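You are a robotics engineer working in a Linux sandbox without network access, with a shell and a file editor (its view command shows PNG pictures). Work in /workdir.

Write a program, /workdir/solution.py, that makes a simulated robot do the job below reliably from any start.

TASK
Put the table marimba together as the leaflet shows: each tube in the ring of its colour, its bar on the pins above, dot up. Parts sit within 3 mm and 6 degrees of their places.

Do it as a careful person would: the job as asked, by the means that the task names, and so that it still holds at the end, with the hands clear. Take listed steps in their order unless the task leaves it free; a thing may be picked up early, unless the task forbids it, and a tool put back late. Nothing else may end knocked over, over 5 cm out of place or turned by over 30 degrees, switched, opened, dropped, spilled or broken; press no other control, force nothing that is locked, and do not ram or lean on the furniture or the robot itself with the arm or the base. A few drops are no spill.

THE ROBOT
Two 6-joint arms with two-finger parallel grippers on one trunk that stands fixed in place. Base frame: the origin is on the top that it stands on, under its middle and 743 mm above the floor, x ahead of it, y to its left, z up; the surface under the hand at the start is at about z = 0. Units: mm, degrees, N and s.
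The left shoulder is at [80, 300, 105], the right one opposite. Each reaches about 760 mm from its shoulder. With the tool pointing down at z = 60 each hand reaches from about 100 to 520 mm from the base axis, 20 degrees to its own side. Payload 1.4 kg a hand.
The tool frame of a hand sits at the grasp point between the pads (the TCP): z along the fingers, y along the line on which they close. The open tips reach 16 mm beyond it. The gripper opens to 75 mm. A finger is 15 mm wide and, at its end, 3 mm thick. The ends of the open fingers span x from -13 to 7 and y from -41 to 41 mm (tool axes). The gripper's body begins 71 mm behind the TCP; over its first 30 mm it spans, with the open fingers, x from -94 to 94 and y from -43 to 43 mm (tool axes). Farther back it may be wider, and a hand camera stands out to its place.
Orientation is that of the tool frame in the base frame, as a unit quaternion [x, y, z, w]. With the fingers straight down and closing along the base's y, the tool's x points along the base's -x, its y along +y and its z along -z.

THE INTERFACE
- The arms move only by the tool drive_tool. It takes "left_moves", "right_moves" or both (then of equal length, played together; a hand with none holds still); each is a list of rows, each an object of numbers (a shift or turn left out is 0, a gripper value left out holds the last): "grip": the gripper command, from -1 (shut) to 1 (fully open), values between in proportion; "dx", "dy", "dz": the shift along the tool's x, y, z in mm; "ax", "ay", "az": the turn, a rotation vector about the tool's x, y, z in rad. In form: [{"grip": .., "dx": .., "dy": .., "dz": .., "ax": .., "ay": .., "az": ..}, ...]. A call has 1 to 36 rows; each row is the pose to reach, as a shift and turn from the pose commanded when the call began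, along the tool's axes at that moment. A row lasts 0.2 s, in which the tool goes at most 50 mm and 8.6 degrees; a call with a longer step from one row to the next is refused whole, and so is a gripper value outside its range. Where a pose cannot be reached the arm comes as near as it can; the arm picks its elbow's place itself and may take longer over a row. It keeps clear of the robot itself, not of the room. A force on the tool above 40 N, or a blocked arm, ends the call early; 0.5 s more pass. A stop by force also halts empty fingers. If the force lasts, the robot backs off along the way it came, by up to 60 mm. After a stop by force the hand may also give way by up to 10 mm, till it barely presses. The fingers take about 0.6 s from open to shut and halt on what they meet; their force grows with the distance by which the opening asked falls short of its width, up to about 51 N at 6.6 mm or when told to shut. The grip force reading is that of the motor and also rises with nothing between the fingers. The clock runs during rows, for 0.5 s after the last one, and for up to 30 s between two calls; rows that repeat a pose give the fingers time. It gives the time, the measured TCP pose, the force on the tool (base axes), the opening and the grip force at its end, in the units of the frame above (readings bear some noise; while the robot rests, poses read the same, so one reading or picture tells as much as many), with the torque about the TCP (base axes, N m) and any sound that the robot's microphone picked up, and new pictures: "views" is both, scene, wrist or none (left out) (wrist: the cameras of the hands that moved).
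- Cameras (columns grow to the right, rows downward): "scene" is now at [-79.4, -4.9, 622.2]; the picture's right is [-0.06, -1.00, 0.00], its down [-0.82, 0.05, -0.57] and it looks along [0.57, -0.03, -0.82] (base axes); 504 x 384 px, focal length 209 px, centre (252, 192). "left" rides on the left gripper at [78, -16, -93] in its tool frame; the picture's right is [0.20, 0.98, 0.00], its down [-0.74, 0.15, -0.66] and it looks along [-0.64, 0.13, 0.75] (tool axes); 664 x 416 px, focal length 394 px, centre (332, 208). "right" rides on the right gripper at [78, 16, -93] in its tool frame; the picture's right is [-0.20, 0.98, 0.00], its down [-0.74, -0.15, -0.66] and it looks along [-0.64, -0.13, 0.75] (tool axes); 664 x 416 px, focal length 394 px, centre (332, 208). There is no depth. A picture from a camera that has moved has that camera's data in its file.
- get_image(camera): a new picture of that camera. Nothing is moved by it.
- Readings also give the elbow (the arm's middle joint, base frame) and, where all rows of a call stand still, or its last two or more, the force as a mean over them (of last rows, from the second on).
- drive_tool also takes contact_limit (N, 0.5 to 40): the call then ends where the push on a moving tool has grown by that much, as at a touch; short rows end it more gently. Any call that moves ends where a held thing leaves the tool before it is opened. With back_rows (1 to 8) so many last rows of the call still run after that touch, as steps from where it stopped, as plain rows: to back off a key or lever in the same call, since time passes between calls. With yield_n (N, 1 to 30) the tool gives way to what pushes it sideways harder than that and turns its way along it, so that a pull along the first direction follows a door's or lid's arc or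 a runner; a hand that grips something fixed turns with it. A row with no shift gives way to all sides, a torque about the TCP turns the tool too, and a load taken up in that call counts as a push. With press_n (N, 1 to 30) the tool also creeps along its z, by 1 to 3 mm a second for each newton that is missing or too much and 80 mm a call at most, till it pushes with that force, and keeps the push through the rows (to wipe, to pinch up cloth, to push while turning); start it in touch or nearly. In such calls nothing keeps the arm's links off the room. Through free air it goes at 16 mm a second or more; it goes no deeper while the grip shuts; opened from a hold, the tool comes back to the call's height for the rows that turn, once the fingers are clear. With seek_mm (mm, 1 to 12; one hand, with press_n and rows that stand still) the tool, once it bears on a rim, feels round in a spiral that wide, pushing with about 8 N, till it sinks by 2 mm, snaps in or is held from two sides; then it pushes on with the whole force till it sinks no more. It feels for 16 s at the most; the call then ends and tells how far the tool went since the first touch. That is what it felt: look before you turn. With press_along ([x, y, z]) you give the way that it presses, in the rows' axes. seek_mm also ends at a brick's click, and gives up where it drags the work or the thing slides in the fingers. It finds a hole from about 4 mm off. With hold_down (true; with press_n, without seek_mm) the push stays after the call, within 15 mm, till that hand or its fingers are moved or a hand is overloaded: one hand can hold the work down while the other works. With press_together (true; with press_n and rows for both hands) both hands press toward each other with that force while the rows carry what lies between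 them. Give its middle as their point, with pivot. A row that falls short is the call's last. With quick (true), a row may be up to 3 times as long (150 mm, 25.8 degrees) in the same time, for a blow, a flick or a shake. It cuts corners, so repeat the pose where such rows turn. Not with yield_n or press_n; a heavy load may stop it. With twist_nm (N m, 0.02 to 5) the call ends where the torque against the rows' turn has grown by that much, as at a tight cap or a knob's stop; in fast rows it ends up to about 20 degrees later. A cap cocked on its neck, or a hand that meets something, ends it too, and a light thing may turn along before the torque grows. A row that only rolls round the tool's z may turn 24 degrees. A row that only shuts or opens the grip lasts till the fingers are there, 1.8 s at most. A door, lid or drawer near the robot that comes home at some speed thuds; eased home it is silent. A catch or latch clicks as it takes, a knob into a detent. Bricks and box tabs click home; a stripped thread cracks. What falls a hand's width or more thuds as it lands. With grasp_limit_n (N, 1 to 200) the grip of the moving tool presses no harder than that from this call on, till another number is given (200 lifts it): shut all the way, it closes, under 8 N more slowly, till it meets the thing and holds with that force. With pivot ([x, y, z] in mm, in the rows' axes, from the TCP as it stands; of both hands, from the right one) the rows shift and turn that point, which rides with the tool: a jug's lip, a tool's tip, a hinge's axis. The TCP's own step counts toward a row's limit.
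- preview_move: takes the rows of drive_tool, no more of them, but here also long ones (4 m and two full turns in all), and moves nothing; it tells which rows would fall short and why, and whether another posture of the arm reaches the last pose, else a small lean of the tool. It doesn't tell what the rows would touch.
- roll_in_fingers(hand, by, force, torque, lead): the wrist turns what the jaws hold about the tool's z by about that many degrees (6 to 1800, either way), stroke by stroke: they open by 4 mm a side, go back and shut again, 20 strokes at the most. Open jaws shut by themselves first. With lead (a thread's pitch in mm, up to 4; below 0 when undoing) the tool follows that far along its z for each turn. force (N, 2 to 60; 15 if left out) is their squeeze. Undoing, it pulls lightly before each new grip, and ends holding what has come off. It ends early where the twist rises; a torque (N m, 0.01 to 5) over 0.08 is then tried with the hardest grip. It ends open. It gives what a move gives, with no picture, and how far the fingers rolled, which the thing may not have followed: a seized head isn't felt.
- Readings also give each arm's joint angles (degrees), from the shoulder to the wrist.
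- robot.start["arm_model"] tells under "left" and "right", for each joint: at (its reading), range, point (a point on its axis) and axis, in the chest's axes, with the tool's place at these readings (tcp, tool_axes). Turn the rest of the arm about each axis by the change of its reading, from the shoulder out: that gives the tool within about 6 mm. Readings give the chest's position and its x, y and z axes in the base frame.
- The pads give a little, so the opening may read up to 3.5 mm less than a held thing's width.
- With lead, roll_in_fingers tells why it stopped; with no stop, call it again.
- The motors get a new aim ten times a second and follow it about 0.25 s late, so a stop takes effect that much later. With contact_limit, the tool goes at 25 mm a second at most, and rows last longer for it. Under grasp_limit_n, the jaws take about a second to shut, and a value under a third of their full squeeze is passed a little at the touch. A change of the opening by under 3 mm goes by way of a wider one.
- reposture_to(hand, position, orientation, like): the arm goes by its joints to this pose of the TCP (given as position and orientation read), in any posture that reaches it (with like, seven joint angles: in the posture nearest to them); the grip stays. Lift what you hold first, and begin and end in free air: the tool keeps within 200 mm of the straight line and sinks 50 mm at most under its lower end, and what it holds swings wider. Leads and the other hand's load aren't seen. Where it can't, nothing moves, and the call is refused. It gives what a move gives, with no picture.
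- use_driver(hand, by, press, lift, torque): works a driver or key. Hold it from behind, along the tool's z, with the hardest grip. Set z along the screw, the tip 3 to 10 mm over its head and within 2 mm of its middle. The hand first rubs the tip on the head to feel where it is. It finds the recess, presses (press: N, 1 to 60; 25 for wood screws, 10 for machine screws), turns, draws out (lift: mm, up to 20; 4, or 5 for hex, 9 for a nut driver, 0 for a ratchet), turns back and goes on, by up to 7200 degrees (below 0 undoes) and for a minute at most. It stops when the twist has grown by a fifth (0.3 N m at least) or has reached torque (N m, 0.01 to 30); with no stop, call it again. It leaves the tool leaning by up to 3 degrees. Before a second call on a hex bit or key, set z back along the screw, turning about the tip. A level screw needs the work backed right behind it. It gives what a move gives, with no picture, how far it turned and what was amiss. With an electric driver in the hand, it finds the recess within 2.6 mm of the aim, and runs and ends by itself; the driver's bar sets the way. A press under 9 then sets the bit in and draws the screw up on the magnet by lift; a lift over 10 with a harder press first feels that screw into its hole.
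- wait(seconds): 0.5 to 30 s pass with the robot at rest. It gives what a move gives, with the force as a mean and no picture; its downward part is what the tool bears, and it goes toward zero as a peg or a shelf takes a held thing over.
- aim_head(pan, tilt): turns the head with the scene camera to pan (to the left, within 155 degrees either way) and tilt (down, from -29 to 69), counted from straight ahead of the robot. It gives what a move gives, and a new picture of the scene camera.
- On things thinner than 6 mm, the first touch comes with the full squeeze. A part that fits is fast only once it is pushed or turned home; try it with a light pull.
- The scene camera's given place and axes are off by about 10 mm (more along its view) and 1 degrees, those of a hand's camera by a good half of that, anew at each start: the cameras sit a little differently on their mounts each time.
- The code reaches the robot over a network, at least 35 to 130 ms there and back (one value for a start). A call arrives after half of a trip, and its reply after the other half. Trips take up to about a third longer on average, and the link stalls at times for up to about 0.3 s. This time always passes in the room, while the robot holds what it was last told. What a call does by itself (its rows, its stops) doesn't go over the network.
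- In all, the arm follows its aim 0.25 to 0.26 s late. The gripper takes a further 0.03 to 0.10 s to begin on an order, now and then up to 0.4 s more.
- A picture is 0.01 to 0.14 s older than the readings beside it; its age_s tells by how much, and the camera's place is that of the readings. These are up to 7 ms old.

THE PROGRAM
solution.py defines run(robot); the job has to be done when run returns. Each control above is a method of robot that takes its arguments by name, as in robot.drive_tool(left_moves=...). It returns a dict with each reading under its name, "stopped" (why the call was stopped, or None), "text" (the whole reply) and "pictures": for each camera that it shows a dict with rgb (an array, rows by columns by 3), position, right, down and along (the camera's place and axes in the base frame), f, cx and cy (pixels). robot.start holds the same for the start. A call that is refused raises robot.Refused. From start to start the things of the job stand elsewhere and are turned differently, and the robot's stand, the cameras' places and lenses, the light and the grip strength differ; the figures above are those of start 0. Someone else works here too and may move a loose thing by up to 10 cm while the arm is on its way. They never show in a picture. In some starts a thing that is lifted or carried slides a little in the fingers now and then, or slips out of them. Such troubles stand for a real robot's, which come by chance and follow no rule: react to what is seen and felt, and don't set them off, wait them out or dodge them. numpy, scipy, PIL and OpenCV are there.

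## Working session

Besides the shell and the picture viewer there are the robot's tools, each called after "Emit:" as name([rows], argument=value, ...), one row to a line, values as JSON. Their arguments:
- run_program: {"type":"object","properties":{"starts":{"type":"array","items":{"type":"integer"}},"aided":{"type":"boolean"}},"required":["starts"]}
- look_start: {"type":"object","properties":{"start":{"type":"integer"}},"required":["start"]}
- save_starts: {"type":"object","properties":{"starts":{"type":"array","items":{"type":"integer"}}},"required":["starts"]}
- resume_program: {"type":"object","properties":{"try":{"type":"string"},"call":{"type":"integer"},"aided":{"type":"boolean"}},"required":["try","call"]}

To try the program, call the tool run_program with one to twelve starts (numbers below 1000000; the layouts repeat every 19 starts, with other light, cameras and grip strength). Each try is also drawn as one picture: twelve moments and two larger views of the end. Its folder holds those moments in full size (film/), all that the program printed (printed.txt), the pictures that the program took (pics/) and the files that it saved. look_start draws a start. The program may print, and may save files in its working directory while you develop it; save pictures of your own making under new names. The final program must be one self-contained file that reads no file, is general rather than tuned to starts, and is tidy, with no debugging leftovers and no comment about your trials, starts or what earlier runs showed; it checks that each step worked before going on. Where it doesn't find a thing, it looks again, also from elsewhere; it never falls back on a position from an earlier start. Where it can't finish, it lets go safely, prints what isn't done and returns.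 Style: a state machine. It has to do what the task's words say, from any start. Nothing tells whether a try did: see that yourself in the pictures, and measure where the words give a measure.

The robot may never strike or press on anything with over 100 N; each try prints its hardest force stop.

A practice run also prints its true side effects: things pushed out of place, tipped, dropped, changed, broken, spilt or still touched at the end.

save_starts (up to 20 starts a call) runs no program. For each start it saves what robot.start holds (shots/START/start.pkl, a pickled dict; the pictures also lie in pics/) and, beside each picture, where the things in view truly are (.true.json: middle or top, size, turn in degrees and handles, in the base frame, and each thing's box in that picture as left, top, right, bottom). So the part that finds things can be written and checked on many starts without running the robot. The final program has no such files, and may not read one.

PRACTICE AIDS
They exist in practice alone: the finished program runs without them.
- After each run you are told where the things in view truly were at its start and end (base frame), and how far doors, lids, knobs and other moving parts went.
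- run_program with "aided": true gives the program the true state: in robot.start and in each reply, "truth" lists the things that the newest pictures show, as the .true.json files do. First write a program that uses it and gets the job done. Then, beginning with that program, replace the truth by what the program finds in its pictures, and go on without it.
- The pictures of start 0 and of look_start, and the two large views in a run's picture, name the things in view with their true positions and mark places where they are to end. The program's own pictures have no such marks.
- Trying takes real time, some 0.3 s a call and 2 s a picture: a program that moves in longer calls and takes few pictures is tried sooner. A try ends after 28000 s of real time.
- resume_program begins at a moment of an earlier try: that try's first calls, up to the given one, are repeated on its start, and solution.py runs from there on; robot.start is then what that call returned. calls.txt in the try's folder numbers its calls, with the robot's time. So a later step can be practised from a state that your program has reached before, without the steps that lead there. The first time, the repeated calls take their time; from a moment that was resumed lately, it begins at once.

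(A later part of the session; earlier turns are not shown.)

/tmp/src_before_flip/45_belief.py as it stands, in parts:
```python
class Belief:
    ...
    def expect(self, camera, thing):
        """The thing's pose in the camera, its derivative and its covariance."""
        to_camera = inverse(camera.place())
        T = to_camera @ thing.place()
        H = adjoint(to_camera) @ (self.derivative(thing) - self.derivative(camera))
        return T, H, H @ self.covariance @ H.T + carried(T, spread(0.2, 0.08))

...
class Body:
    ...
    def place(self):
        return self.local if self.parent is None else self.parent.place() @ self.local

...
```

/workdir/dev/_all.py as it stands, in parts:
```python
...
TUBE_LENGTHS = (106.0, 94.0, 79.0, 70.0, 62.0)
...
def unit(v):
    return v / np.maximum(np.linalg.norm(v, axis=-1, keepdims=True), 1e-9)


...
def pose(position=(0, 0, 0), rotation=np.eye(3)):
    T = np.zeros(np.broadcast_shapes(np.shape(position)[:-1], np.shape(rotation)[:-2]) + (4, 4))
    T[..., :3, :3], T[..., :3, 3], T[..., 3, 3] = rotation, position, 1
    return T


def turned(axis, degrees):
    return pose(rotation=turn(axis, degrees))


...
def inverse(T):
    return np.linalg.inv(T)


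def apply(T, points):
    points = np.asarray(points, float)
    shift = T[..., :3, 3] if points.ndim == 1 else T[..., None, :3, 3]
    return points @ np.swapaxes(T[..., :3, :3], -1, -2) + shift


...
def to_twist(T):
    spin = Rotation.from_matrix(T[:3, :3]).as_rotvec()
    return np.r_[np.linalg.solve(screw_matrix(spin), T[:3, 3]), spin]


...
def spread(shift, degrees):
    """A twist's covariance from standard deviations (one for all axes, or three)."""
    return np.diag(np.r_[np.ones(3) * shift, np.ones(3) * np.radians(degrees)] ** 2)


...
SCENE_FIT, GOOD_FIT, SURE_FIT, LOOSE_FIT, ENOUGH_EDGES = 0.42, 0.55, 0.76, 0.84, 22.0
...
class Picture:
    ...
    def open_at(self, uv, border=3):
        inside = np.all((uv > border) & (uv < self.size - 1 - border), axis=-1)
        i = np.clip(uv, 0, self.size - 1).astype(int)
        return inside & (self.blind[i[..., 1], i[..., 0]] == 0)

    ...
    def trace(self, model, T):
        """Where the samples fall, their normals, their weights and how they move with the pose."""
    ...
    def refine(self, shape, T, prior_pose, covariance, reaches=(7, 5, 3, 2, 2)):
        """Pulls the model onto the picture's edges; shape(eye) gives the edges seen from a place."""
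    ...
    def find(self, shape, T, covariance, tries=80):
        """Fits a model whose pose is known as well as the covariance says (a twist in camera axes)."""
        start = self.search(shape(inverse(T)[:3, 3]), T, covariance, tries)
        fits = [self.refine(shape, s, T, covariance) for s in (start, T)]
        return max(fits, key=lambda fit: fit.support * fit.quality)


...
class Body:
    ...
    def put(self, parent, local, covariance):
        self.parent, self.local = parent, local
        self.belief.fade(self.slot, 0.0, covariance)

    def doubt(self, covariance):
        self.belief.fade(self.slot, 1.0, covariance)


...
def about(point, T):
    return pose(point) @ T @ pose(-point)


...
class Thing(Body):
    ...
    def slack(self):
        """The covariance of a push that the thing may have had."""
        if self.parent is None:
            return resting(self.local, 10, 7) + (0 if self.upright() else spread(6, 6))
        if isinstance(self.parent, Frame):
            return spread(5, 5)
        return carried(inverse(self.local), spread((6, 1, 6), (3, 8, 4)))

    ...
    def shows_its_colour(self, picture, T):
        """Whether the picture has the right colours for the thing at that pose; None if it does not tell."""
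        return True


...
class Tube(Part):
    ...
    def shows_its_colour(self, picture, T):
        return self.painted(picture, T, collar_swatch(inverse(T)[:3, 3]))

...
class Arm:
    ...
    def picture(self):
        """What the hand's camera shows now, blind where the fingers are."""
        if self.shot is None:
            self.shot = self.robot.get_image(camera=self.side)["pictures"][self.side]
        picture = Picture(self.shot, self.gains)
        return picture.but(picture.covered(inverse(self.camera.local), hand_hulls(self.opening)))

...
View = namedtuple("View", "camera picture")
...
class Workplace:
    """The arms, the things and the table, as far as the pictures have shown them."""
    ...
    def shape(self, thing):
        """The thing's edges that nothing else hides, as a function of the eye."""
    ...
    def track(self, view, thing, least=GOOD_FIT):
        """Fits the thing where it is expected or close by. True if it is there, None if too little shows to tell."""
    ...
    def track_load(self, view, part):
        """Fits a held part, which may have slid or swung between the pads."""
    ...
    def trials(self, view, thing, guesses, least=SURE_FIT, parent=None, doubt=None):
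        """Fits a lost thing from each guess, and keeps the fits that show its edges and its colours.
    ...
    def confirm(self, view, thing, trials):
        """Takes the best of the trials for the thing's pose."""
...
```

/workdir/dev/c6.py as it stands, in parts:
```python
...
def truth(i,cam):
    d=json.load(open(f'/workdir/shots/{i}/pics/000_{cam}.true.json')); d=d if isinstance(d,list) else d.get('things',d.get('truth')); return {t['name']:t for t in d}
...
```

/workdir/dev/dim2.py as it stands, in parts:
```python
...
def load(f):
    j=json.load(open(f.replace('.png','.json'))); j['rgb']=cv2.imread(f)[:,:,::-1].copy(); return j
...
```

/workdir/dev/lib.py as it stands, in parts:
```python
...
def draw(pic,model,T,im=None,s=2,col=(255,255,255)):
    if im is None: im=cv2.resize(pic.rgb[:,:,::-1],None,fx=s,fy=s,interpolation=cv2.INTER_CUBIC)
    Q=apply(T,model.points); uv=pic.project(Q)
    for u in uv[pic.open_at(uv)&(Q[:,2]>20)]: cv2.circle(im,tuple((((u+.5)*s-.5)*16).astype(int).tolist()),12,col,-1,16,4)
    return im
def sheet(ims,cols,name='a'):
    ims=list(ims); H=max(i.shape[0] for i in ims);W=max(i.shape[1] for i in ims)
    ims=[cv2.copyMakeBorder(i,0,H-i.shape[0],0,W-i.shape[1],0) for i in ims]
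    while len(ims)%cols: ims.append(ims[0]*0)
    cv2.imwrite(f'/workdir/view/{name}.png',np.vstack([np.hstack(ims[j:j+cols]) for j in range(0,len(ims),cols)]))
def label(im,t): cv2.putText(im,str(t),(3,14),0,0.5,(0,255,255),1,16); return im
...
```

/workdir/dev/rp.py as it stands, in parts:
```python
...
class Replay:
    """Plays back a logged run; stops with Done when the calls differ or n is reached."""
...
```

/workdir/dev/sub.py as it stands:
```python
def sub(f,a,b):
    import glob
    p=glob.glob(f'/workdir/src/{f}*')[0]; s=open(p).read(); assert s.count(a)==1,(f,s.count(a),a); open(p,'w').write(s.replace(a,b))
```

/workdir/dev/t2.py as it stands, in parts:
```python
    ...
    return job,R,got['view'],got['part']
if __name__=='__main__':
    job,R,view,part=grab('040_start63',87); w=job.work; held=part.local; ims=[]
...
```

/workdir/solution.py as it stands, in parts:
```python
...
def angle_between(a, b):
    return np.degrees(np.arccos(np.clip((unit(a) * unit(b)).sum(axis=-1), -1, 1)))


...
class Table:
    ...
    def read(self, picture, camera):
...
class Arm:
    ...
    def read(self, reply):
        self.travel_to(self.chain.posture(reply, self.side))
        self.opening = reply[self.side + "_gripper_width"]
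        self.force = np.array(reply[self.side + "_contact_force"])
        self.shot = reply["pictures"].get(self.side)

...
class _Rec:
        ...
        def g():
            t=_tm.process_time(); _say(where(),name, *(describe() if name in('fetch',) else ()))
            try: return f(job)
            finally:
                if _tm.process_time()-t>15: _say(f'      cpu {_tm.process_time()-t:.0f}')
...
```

View /workdir/view/a.png

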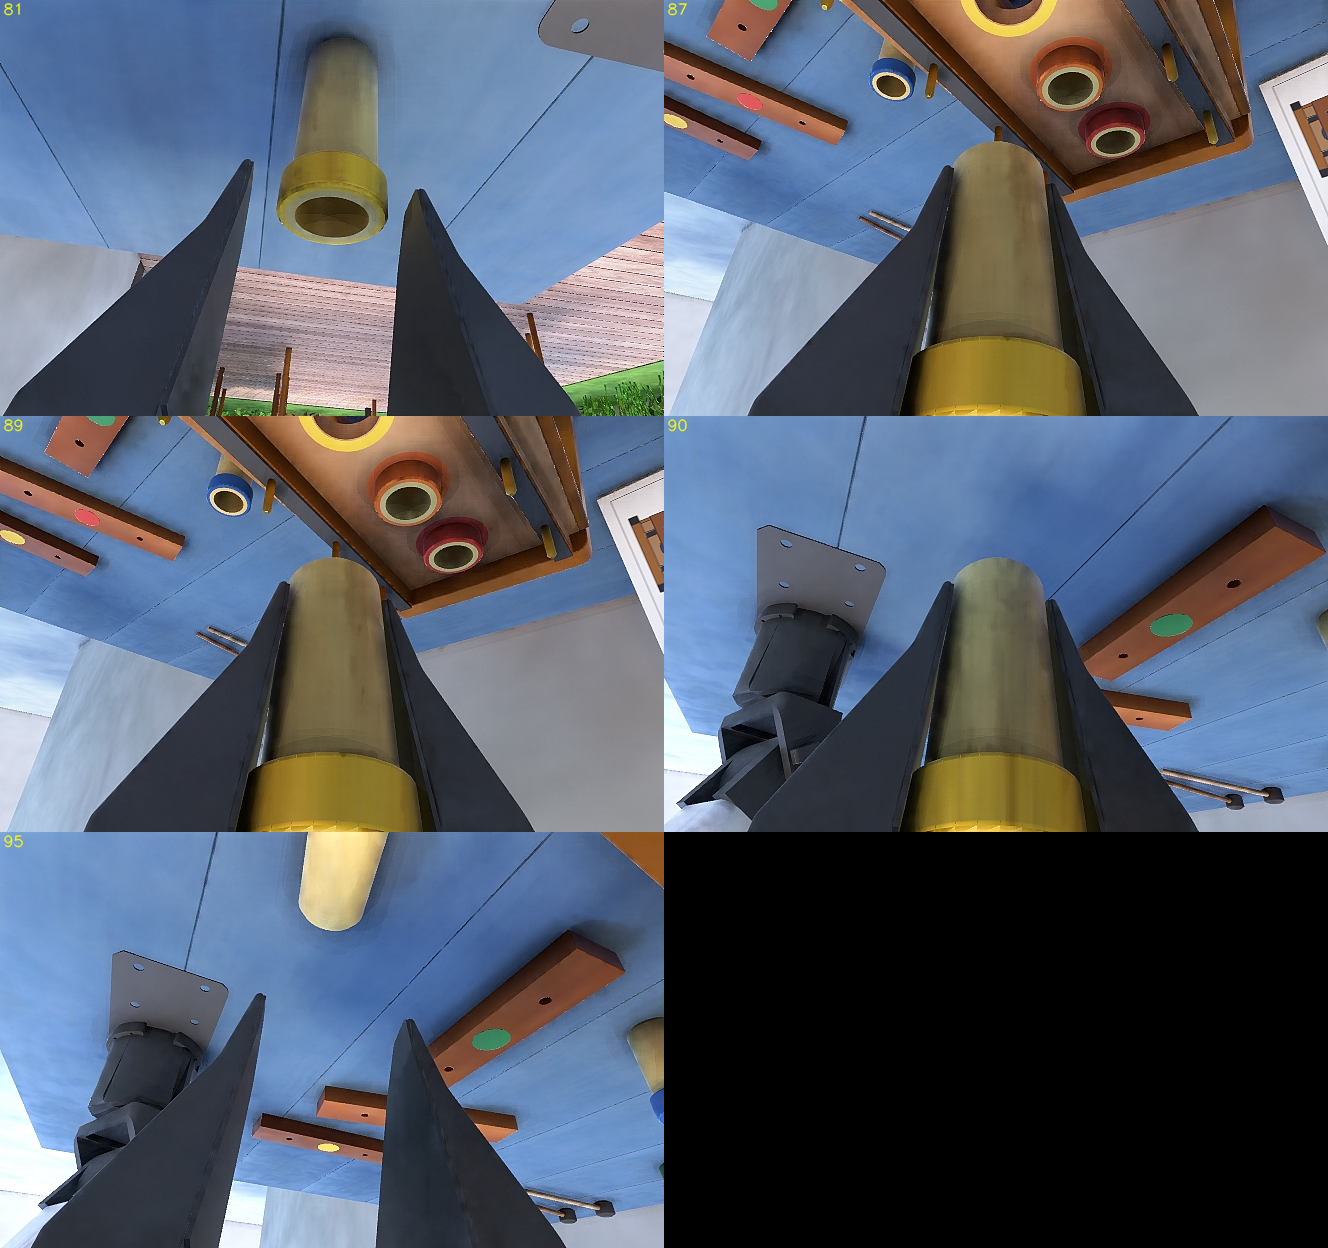

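```bash
cd /workdir/runs; grep -H "SLID" 0[2-4]*/trace.txt | awk '$7>7||$9>8||$11=="False"{print $1,$2,$5,$6,$7,$9,$11}' | sed 's/.trace.txt:!!//' | paste - - - 
```

```text
024_start5 [92 green tube 7.1 0.8 True	024_start7 [185 red bar 3.9 8.4 True	027_start7 [146 red bar 4.4 10.4 True
032_start7 [221 red bar 3.1 9.5 True	034_start13 [48 red bar 0.0 0.0 False	034_start13 [75 red bar 0.0 0.0 False
034_start13 [77 red bar 0.0 0.0 False	034_start13 [100 red bar 0.0 0.0 False	034_start13 [101 red bar 0.0 0.0 False
034_start13 [127 red bar 0.0 0.0 False	034_start13 [129 red bar 0.0 0.0 False	034_start13 [173 red bar 0.0 0.0 False
034_start13 [175 red bar 0.0 0.0 False	034_start13 [235 orange bar 0.0 0.0 False	034_start13 [261 orange bar 0.0 0.0 False
034_start13 [263 orange bar 0.0 0.0 False	034_start13 [380 orange bar 11.7 8.7 True	034_start13 [411 orange bar 0.0 0.0 False
034_start13 [574 yellow bar 0.0 0.0 False	034_start13 [575 yellow bar 0.0 0.0 False	036_start13 [201 orange bar 1.9 9.0 True
036_start13 [294 yellow bar 2.6 8.4 True	039_start21 [189 red tube 9.5 1.3 True	039_start21 [190 red tube 5.0 41.4 True
039_start21 [314 green tube 0.0 0.0 False	039_start33 [110 orange tube 0.0 0.0 False	039_start33 [112 orange tube 0.0 0.0 False
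039_start33 [113 orange tube 0.0 0.0 False	040_start59 [166 orange bar 4.5 8.1 True	040_start63 [87 yellow tube 0.0 0.0 False
040_start63 [89 yellow tube 0.0 0.0 False	040_start63 [90 yellow tube 0.0 0.0 False	040_start65 [117 red tube 28.0 7.0 True
040_start68 [198 yellow bar 5.4 8.3 True		
```

```bash
cd /workdir/dev; cat > dumpheld.py <<'EOF'
"""dumpheld.py RUN N: replays with the run's own code and stores every track_load situation up to call N"""
from rp import *
run,n=sys.argv[1],int(sys.argv[2])
R=Replay(run,n); g={'__name__':'sol'}; exec(open(R.dir+'/solution.py').read(),g); out=[]
tl=g['Workplace'].track_load
def t(w,view,part):
    arm=part.parent; held=part.local.copy(); cov=w.belief.expect(view.camera,part)[2]
    rec=dict(n=R.n,side=arm.side,name=part.name,index=part.index,held=held,camera=arm.camera.local.copy(),opening=arm.opening,shot=dict(arm.shot),tool=arm.place(),truth=R.truth.get(g['_tname'](part)),start=R.start)
    r=tl(w,view,part); rec.update(result=r,after=part.local.copy())
    if not r or np.abs(part.local-held)[:3,3].max()>7 or angle_between(part.local[:3,2],held[:3,2])>8: out.append(rec)
    return r
g['Workplace'].track_load=t
g['_print']=lambda *a:None; g['_pk']=type('P',(),dict(dump=staticmethod(lambda *a:None))); os.chdir('/tmp')
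try: g['run'](R)
except Done as e: print('replay:',e,R.n,len(out))
pickle.dump(out,open(R.dir+'/held.pkl','wb'))
EOF
( (python dumpheld.py 040_start63 91; python dumpheld.py 040_start65 118; python dumpheld.py 039_start33 114) > /tmp/o0 2>&1 & python dumpheld.py 039_start21 315 > /tmp/o1 2>&1; wait); cat /tmp/o0 /tmp/o1; cat ../src/45_belief.py
```

```text
replay: end 91 3
replay: end 118 1
replay: end 114 3
replay: end 315 3


class Belief:
    """A Kalman filter over the errors of the arms and cameras and the poses of the things."""

    def __init__(self):
        self.members, self.covariance = [], np.zeros((0, 0))

    def enrol(self, member, covariance):
        member.slot = slice(len(self.covariance), len(self.covariance) + len(covariance))
        self.members.append(member)
        self.covariance = block_diag(self.covariance, covariance)

    def fade(self, slot, keep, added):
        self.covariance[slot] *= keep
        self.covariance[:, slot] *= keep
        self.covariance[slot, slot] += added

    def derivative(self, body):
        """How the body's pose, as a twist in base axes, depends on the unknowns."""
        H = np.zeros((6, len(self.covariance)))
        while body is not None:
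            H[:, body.slot] = body.sensitivity()
            body = body.parent
        return H

    def expect(self, camera, thing):
        """The thing's pose in the camera, its derivative and its covariance."""
        to_camera = inverse(camera.place())
        T = to_camera @ thing.place()
        H = adjoint(to_camera) @ (self.derivative(thing) - self.derivative(camera))
        return T, H, H @ self.covariance @ H.T + carried(T, spread(0.2, 0.08))

    def learn(self, camera, thing, fit):
        """Takes in a fit that was made with the expected pose and covariance as its prior."""
        T, H, S = self.expect(camera, thing)
        gain = self.covariance @ H.T @ np.linalg.inv(S)
        change = gain @ to_twist(fit.pose @ inverse(T))
        self.covariance -= gain @ (S - np.linalg.inv(np.linalg.inv(S) + fit.information)) @ gain.T
        self.covariance = (self.covariance + self.covariance.T) / 2
        for member in self.members:
            member.correct(change[member.slot])


class Body:
    """Something with an uncertain pose on its parent: an arm, another body or, for None, the table."""

    def __init__(self, belief, parent=None, local=np.eye(4), covariance=np.zeros((6, 6))):
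        self.belief, self.parent, self.local = belief, parent, local
        belief.enrol(self, covariance)

    def place(self):
        return self.local if self.parent is None else self.parent.place() @ self.local

    def sensitivity(self):
        return adjoint(self.place())

    def correct(self, change):
        self.local = self.local @ from_twist(change)

    def put(self, parent, local, covariance):
        self.parent, self.local = parent, local
        self.belief.fade(self.slot, 0.0, covariance)

    def doubt(self, covariance):
        self.belief.fade(self.slot, 1.0, covariance)
```

```bash
cd /workdir/dev; cat > h1.py <<'EOF'
from rp import *
recs=[(f.split('/')[-2],r) for f in sorted(glob.glob('/workdir/runs/*/held.pkl')) for r in pickle.load(open(f,'rb'))]
def setup(r):
    R=type('R',(),dict(start=r['start'])); w=Workplace(R); arm=w.arms[r['side']=='right']
    arm.camera.put(arm,r['camera'],spread(.3,.1)); arm.opening=r['opening']; arm.shot=r['shot']
    part=w.parts[r['index']+5*('bar' in r['name'])]; part.put(arm,r['held'],spread(.5,.5)); part.found=True; arm.load=part
    return w,arm,part,View(arm.camera,arm.picture())
if __name__=='__main__':
  ims=[]
  for run,r in recs:
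    w,arm,part,view=setup(r); t=time.time(); ok=w.track_load(view,part); t=time.time()-t
    mid=(0,0,-(TUBE_LENGTHS[part.index] if isinstance(part,Tube) else 15)/2)
    true=apply(inverse(r['tool']),r['truth']['centre']) if r['truth'] else np.nan*Z
    T=w.belief.expect(view.camera,part)[0]; fit=view.picture.refine(w.shape(part),T,T,spread(.01,.01),(2,))
    print(run,r['n'],r['name'],r['opening'],'was',r['result'],'now',ok,f'{t:.1f}s q {fit.quality:.2f} s {fit.support:.0f}','held mid',apply(r['held'],mid),'now',apply(part.local,mid),'true',true,'swing %.0f'%angle_between(part.local[:3,2],r['held'][:3,2]))
    im=draw(view.picture,w.shape(part)(inverse(T)[:3,3]),T,None,1); im[view.picture.blind>0]//=2; ims.append(label(cv2.resize(im,None,fx=.75,fy=.75,interpolation=cv2.INTER_AREA),f"{run} {r['n']} {ok}"))
  sheet(ims,4)
EOF
python h1.py
```

```text
039_start21 189 red tube 33.3 was True now False 18.7s q 0.13 s 13 held mid [-43.05   0.    25.13] now [-43.05   0.    25.13] true [-34.73   2.95  17.79] swing 0
039_start21 190 red tube 34.1 was True now True 2.7s q 0.90 s 104 held mid [-38.02  -0.01  17.61] now [-15.15  -3.23  41.82] true [-17.37   0.98  41.89] swing 41
039_start21 314 green tube 33.7 was False now True 0.7s q 0.79 s 50 held mid [25.81  0.    1.51] now [27.42 -0.45  2.92] true [23.19  2.95  7.68] swing 1
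039_start33 110 orange tube 29.9 was False now True 1.8s q 0.81 s 50 held mid [ 7.77  0.   31.82] now [11.58 -0.43  0.11] true [13.65 -1.39  0.16] swing 9
039_start33 112 orange tube 29.9 was False now True 1.8s q 0.81 s 49 held mid [ 7.77  0.   31.82] now [11.57 -0.44  0.11] true [13.73 -1.43 -0.06] swing 9
039_start33 113 orange tube 29.9 was False now True 1.5s q 0.92 s 60 held mid [ 7.77  0.   31.82] now [13.1  -0.2  -0.42] true [12.67 -2.25 -0.35] swing 6
040_start63 87 yellow tube 28.7 was False now False 20.7s q 0.03 s 3 held mid [ 2.48  0.   25.63] now [ 2.48  0.   25.63] true [ -1.8    1.85 -14.91] swing 0
040_start63 89 yellow tube 28.7 was False now False 17.0s q 0.02 s 2 held mid [ 2.48  0.   25.63] now [ 2.48  0.   25.63] true [ -2.49   1.82 -15.85] swing 0
040_start63 90 yellow tube 28.7 was False now False 15.9s q 0.01 s 1 held mid [ 2.48  0.   25.63] now [ 2.48  0.   25.63] true [ -0.13   2.06 -14.95] swing 0
040_start65 117 red tube 30.0 was True now True 1.5s q 0.98 s 58 held mid [ 9.82  0.   37.46] now [16.32  0.01  7.22] true [21.36 -4.69  4.95] swing 8
```

View /workdir/view/a.png

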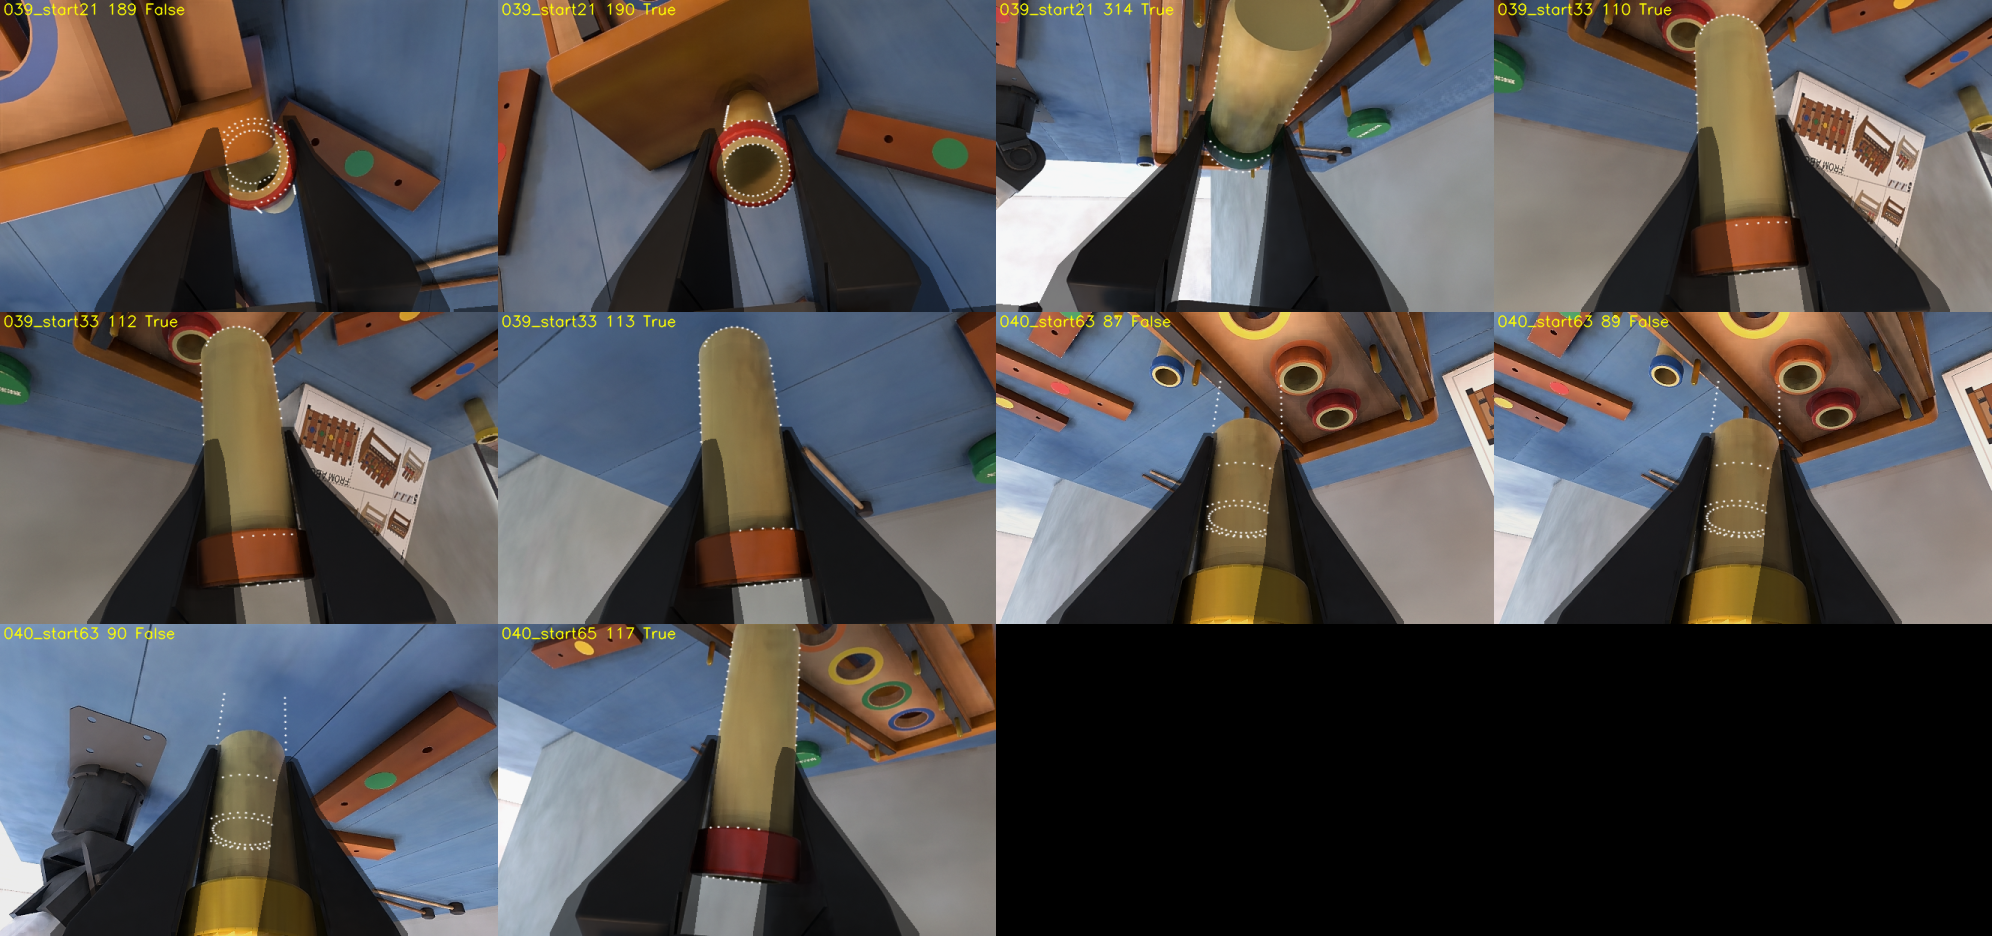

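```bash
cd /workdir/dev; cat > h2.py <<'EOF'
from h1 import *
ims=[]
for run,r in recs:
    if 'start63' not in run or r['n']==89: continue
    w,arm,part,view=setup(r); held=r['held']
    for s in (34,38,42,46):
        part.put(part.parent,held@pose(s*Z),part.slack())
        T,_,cov=w.belief.expect(view.camera,part); sh=w.shape(part); fit=view.picture.find(sh,T,cov)
        uv,_,wt,_=view.picture.trace(sh(inverse(T)[:3,3]),T)
        print(s,'%.2f %.0f %.0f'%(fit.quality,fit.support,(wt*view.picture.open_at(uv)).sum()),to_twist(inverse(T)@fit.pose),unit(inverse(T)[:3,3]))
        im=draw(view.picture,sh(inverse(fit.pose)[:3,3]),fit.pose,None,1); im[view.picture.blind>0]//=2; ims.append(im[:,150:520])
sheet(ims,4)
EOF
python h2.py; grep -n "def hand_hulls" -B22 -A14 ../src/30_models.py
```

```text
34 0.54 14 26 [-5.33  1.31  2.24 -0.03 -0.07  0.  ] [-0.98 -0.16  0.1 ]
38 0.25 14 24 [ -1.99   8.95 -10.1   -0.25   0.35   0.37] [-0.99 -0.16  0.06]
42 0.60 14 23 [ 0.96 -0.15  0.08 -0.    0.04 -0.  ] [-0.99 -0.16  0.02]
46 0.39 9 23 [-6.22  2.66  2.19 -0.04 -0.07  0.01] [-0.99 -0.16 -0.02]
34 0.42 10 26 [-5.57  1.31  2.61 -0.03 -0.09  0.  ] [-0.98 -0.16  0.1 ]
38 0.53 13 24 [ 3.13  0.04  2.88 -0.    0.05 -0.  ] [-0.99 -0.16  0.06]
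42 0.61 14 23 [ 0.99  0.1   0.13 -0.01  0.04 -0.  ] [-0.99 -0.16  0.02]
46 0.40 9 23 [-7.12  2.78  2.42 -0.04 -0.08  0.01] [-0.99 -0.16 -0.02]
107-
108-# A finger's corners: x, distance outward from its pad, z.
109-FINGER = np.array([[6.8, 3.0, 15.4], [7.0, 7.6, -11.2], [7.0, 27.5, -58.8], [7.0, 27.5, -72.0],
110-                   [-4.1, 0.1, 15.8], [-16.6, 0.1, 2.0], [-50.9, 2.4, -35.7], [-98.0, 4.0, -52.0],
111-                   [7.2, -0.3, 15.7], [7.0, 0.0, -11.2], [7.0, 0.0, -72.0], [-29.0, 1.0, -11.2]])
112-FINGER_GREY = lab_of(62, 60, 64)
113-
114-
115-def finger(side, opening):
116-    return (FINGER + opening / 2 * Y) * [1, side, 1]
117-
118-
119-def finger_edges(opening):
120-    """The outline of the open fingers as their own camera sees it."""
121-    parts = []
122-    for side in (1, -1):
123-        corner = finger(side, opening)
124-        for a, b, outward in ((0, 1, side * Y), (1, 2, side * Y), (4, 5, -X), (5, 6, -X), (0, 8, Z)):
125-            parts.append(line(0.88 * corner[a] + 0.12 * corner[b], 0.2 * corner[a] + 0.8 * corner[b], outward, -X, 2))
126-    return joined(parts)
127-
128-
129:def hand_hulls(opening):
130-    hulls = [corners(box((-94, -60, -80), (14, 60, -71)))]
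131-    for side in (1, -1):
132-        corner = finger(side, opening)
133-        hulls += [corner[[0, 1, 4, 5, 8, 9, 11]], corner[[1, 2, 3, 6, 7, 9, 10, 11]]]
134-    return hulls
135-
136-
137-# Balls (x, y, z, radius) that cover a finger, with y counted outward from its pad, and the rest of the hand.
138-FINGER_BALLS = np.array([[4.5, 1.5, 13.5, 2.5], [-3, 1.5, 13.5, 2.5], [3, 2.5, 2, 4], [-12, 2.5, 1, 4], [2, 4, -12, 5],
139-                         [-25, 4, -14, 5], [-1, 9, -32, 9], [-42, 8, -35, 9], [0, 20, -57, 11], [-30, 15, -55, 14],
140-                         [-62, 15, -54, 14], [-91, 6, -57, 9], [-91, 22, -57, 9]])
141-HAND_BALLS = np.array([[x, y, -80, 20] for x in (-78, -44, -8) for y in (-26, 26)]
142-                      + [[-44, 0, -110, 32], [-44, 0, -150, 34], [-78, 0, -107, 21], [10, -5, -116, 11],
143-                         [48, -10, -109, 11], [86, -17, -101, 22]], float)
```

View /workdir/view/a.png

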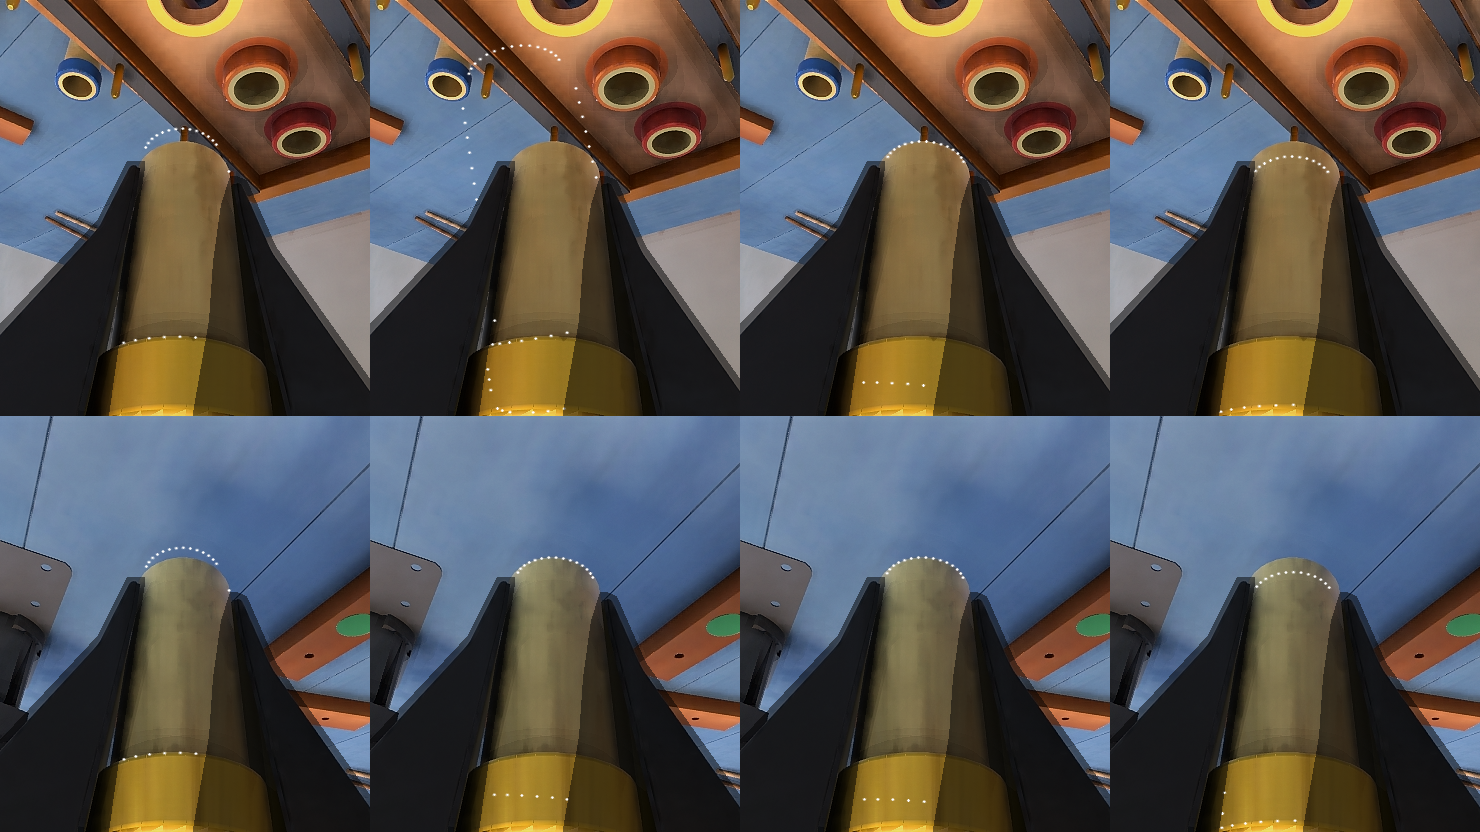

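```bash
cd /workdir/dev; cat sub.py; cat > ed.py <<'EOF'
from sub import sub
sub('60','''        held = part.local
        part.doubt(spread(0.15, 0.15))
        if self.track(view, part):
            return True
        for swing, slide in itertools.product((0, 12, -12, 24, -24, 40, -40, 60, -60), (0, -13, -26, -38, 13)):
            part.put(part.parent, pose(8 * Z) @ turned(Y, swing) @ pose((slide - 8) * Z) @ held, part.slack())
            if self.track(view, part, SURE_FIT):
                return True
        part.put(part.parent, held, part.slack() / 4)
        return False
''','''        arm, held = part.parent, part.local
        part.doubt(spread(0.15, 0.15))
        if self.track(view, part):
            return True
        slides = [(x, 0, z) for z in np.arange(-48, 17, 4.0) for x in (-6, 0, 6)]
        for swings in (np.arange(-18, 19, 6.0), np.outer(np.arange(26, 67, 8.0), (1, -1)).ravel()):
            guesses = about(8 * Z, turned(Y, swings))[:, None] @ pose(slides) @ held
            if self.confirm(view, part, self.trials(view, part, guesses.reshape(-1, 4, 4), SURE_FIT, arm, part.slack())):
                return True
        part.put(arm, held, part.slack() / 4)
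        return False
''')
sub('60','''            thing.found = True
            self.footholds.append(thing.place()[:3, 3])
        return thing.found
''','''            if not thing.found:
                self.footholds.append(thing.place()[:3, 3])
            thing.found = True
        return bool(trials)
''')
sub('60','''        """Fits a lost thing from each guess,''','''        """Fits a thing from each guess,''')
EOF
python ed.py; grep -n "confirm(" ../src/*.py; python h1.py
```

```text
def sub(f,a,b):
    import glob
    p=glob.glob(f'/workdir/src/{f}*')[0]; s=open(p).read(); assert s.count(a)==1,(f,s.count(a),a); open(p,'w').write(s.replace(a,b))
../src/60_workplace.py:124:            if self.confirm(view, part, self.trials(view, part, guesses.reshape(-1, 4, 4), SURE_FIT, arm, part.slack())):
../src/60_workplace.py:145:    def confirm(self, view, thing, trials):
../src/60_workplace.py:160:        return self.confirm(view, self.frame, self.trials(view, self.frame, guesses, least))
../src/60_workplace.py:171:                    self.confirm(view, part, self.trials(view, part, guesses))
../src/60_workplace.py:172:                elif not self.confirm(view, part, self.trials(view, part, [part.seat], SURE_FIT, self.frame, spread(4, 4))):
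../src/60_workplace.py:177:                    self.confirm(view, part, askew + self.trials(view, part, rests, LOOSE_FIT))
039_start21 189 red tube 33.3 was True now False 81.0s q 0.13 s 13 held mid [-43.05   0.    25.13] now [-43.05   0.    25.13] true [-34.73   2.95  17.79] swing 0
039_start21 190 red tube 34.1 was True now True 31.6s q 0.91 s 105 held mid [-38.02  -0.01  17.61] now [-15.32  -3.27  41.8 ] true [-17.37   0.98  41.89] swing 41
039_start21 314 green tube 33.7 was False now True 0.7s q 0.79 s 50 held mid [25.81  0.    1.51] now [27.42 -0.45  2.92] true [23.19  2.95  7.68] swing 1
039_start33 110 orange tube 29.9 was False now True 28.3s q 0.93 s 62 held mid [ 7.77  0.   31.82] now [13.16 -0.17 -0.45] true [13.65 -1.39  0.16] swing 6
039_start33 112 orange tube 29.9 was False now True 24.7s q 0.92 s 60 held mid [ 7.77  0.   31.82] now [13.14 -0.18 -0.45] true [13.73 -1.43 -0.06] swing 6
039_start33 113 orange tube 29.9 was False now True 22.4s q 0.92 s 62 held mid [ 7.77  0.   31.82] now [12.26 -0.44  0.88] true [12.67 -2.25 -0.35] swing 7
040_start63 87 yellow tube 28.7 was False now False 78.7s q 0.03 s 3 held mid [ 2.48  0.   25.63] now [ 2.48  0.   25.63] true [ -1.8    1.85 -14.91] swing 0
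040_start63 89 yellow tube 28.7 was False now False 54.1s q 0.02 s 2 held mid [ 2.48  0.   25.63] now [ 2.48  0.   25.63] true [ -2.49   1.82 -15.85] swing 0
040_start63 90 yellow tube 28.7 was False now False 42.6s q 0.01 s 1 held mid [ 2.48  0.   25.63] now [ 2.48  0.   25.63] true [ -0.13   2.06 -14.95] swing 0
040_start65 117 red tube 30.0 was True now True 16.2s q 0.98 s 58 held mid [ 9.82  0.   37.46] now [16.36  0.01  7.2 ] true [21.36 -4.69  4.95] swing 8
```

View /workdir/view/a.png

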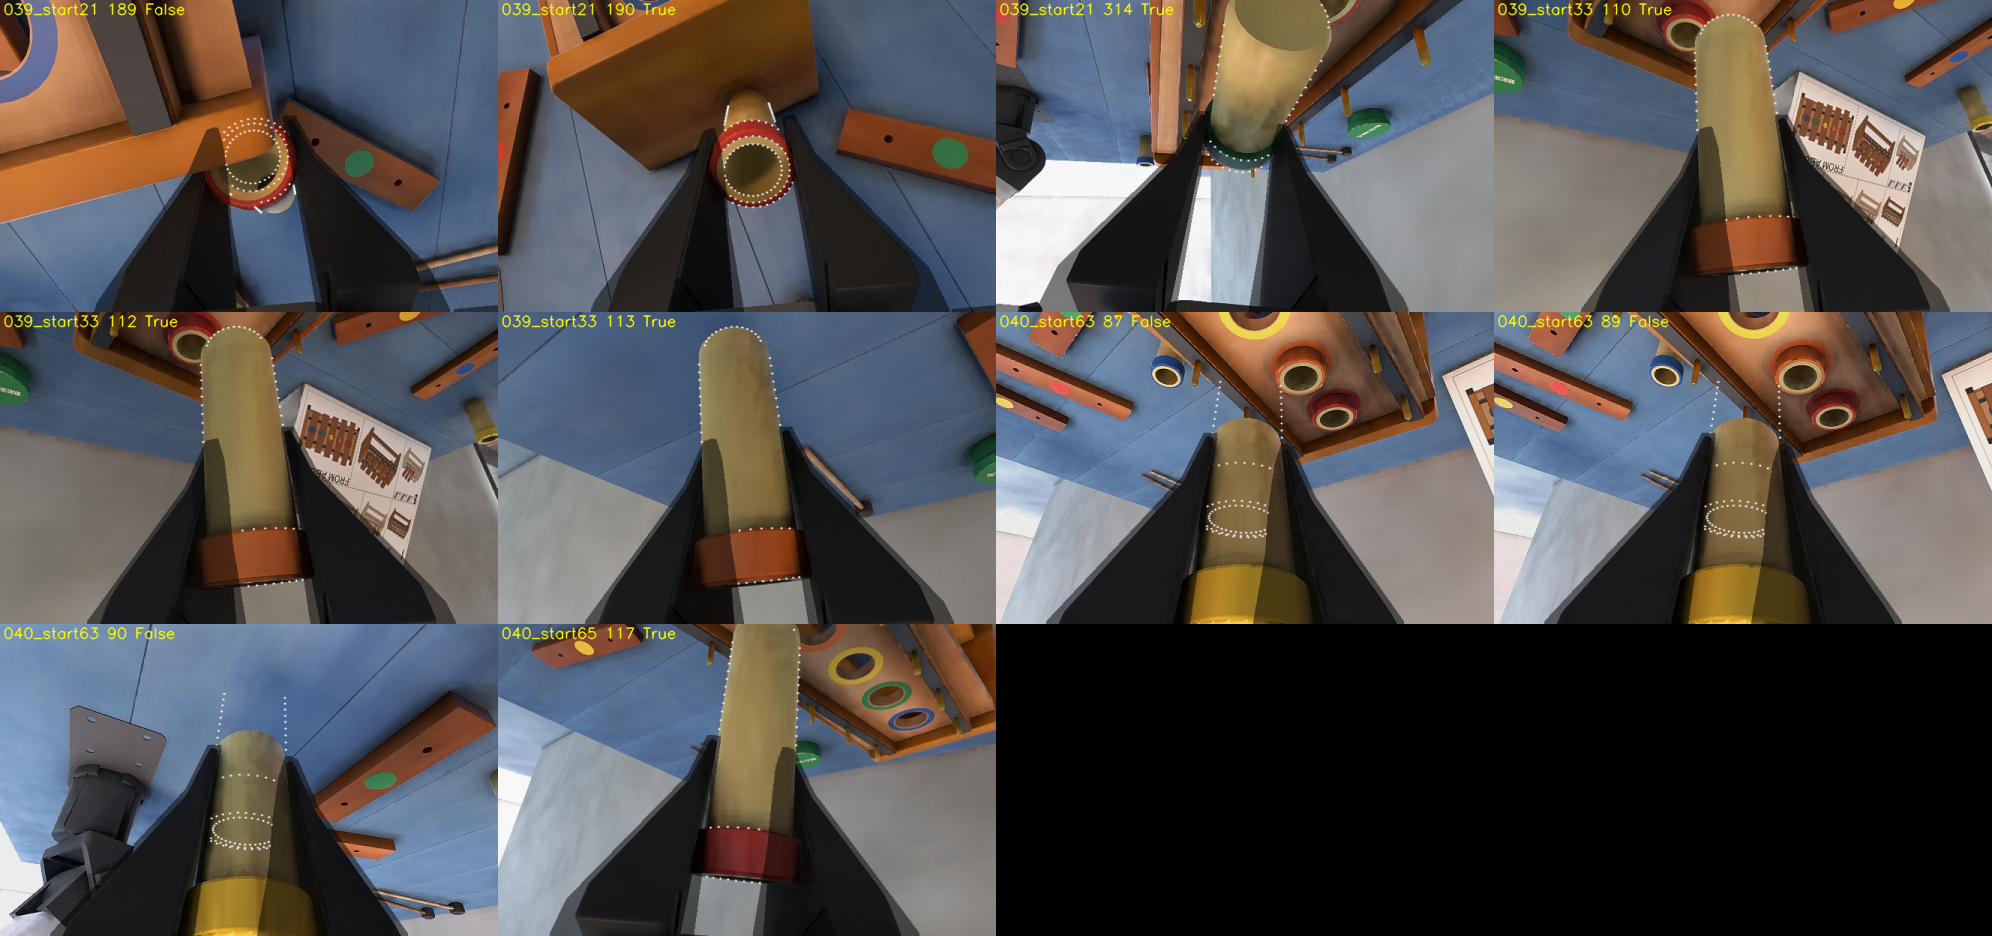

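```bash
cd /workdir/dev; cat > h2.py <<'EOF'
from h1 import *
ims=[]
for run,r in recs:
    if 'start63' not in run or r['n']!=90: continue
    w,arm,part,view=setup(r); held=r['held']; res=[]; t=time.time()
    for sw in (-12,-6,0,6,12):
      for z in (-32,-36,-40,-44):
       for x in (-6,0,6):
        part.put(arm,about(8*Z,turned(Y,float(sw)))@pose((x,0,z))@held,part.slack())
        T,_,cov=w.belief.expect(view.camera,part); sh=w.shape(part); fit=view.picture.refine(sh,T,T,cov,(9,7,5,3,2,2))
        res.append((fit.quality*fit.support,sw,z,x,fit,part.shows_its_colour(view.picture,fit.pose)))
    print(time.time()-t)
    for m,sw,z,x,fit,c in sorted(res,key=lambda a:-a[0])[:8]:
        L=arm.camera.local@fit.pose
        print(sw,z,x,'%.2f %.0f'%(fit.quality,fit.support),c,apply(L,(0,0,-39.5)),angle_between(L[:3,2],held[:3,2]))
        im=draw(view.picture,sh(inverse(fit.pose)[:3,3]),fit.pose,None,1); im[view.picture.blind>0]//=2; ims.append(im[:,150:520])
sheet(ims,4)
EOF
python h2.py; uptime; grep -n "def paint_at" -A14 ../src/35_detect.py; sed -n 1,48p ../src/35_detect.py | grep -v "^$" | head -12;  grep -n "def paints" -A8 ../src/35_detect.py
```

```text
2.731489658355713
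6 -44 -6 0.92 24 None [ -2.45   0.62 -22.14] 3.645392351869149
0 -44 -6 0.76 19 None [ -3.42  -0.02 -21.47] 2.0878370529920085
-6 -40 -6 0.79 18 True [ -2.79   0.03 -14.46] 10.562501534460692
12 -40 -6 0.76 19 None [ -8.38   0.09 -17.08] 6.811533784027318
-12 -44 -6 0.78 17 True [  0.79  -0.44 -18.06] 13.129038680923403
6 -36 0 0.49 21 True [ 1.22  2.33 -9.85] 3.273144191295236
-6 -44 -6 0.64 15 None [ -2.87  -0.48 -21.33] 1.761520675811996
12 -44 -6 0.64 15 None [ -8.63  -0.13 -15.88] 5.350481811204432
 06:31:25 up 14:36,  0 users,  load average: 0.82, 1.14, 1.46
40:def paint_at(picture, T, points):
41-    """The index of the paint that most of the points show, or None."""
42-    uv = picture.project(apply(T, points))
43-    u, v = np.round(uv[picture.open_at(uv)]).astype(int).T
44-    votes = paints(tints(picture.rgb[v, u])).sum(axis=0)
45-    return int(votes.argmax()) if votes.max() > 0.3 * len(u) > 0 else None
46-
47-
48-class Overhead:
49-    """A picture redrawn as if seen from straight above, true to scale at one height."""
50-
51-    def __init__(self, picture, camera, z, step=2.0):
52-        self.eye, self.step = camera[:3, 3], step
53-        reach = np.clip(1.9 * (self.eye[2] - z), 50, 850)
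54-        span = np.arange(-reach, reach, step)
# ---------------------------------------------------------------- finding things anywhere in a picture
# A tint is (log red/green, log blue/green), which light and shade leave much as it is.
PAINT_TINTS = np.array([[1.03, -0.15], [0.68, -0.70], [0.20, -1.0], [-0.68, -0.43], [-0.48, 0.52]])
CREAM_TINT, BAMBOO_TINT, ROSEWOOD_TINT = np.array([[0.12, -0.35], [0.14, -0.45], [0.55, -0.48]])
NEAR_TABLE_TINT, FAR_TABLE_TINT = np.array([[-0.25, 0.28], [-0.19, 0.22]])
def tints(rgb):
    """The tint and, as a third value, the log of the brightness."""
    r, g, b = np.moveaxis(np.log(np.asarray(rgb, np.float32) + 8), -1, 0)
    return np.stack([r - g, b - g, (r + g + b) / 3], axis=-1)
def white_balance(shot, table_tint):
    """The gains for red, green and blue that give the table, the bluest large thing in a picture, its usual tint."""
    colours = tints(cv2.blur(np.asarray(shot["rgb"]), (5, 5))).reshape(-1, 3)
33:def paints(colours):
34-    """How much each colour is like each of the five paints in hue, which glare leaves as it is."""
35-    hues = [np.degrees(np.arctan2(c[..., 1], c[..., 0])) for c in (colours[..., None, :], PAINT_TINTS)]
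36-    strength = np.clip(np.hypot(colours[..., :1], colours[..., 1:2]) / np.hypot(*PAINT_TINTS.T) * 2.5 - 0.5, 0, 1)
37-    return strength * np.exp(-0.5 * (wrap(hues[0] - hues[1]) / (12, 12, 13, 22, 28)) ** 2)
38-
39-
40-def paint_at(picture, T, points):
41-    """The index of the paint that most of the points show, or None."""
```

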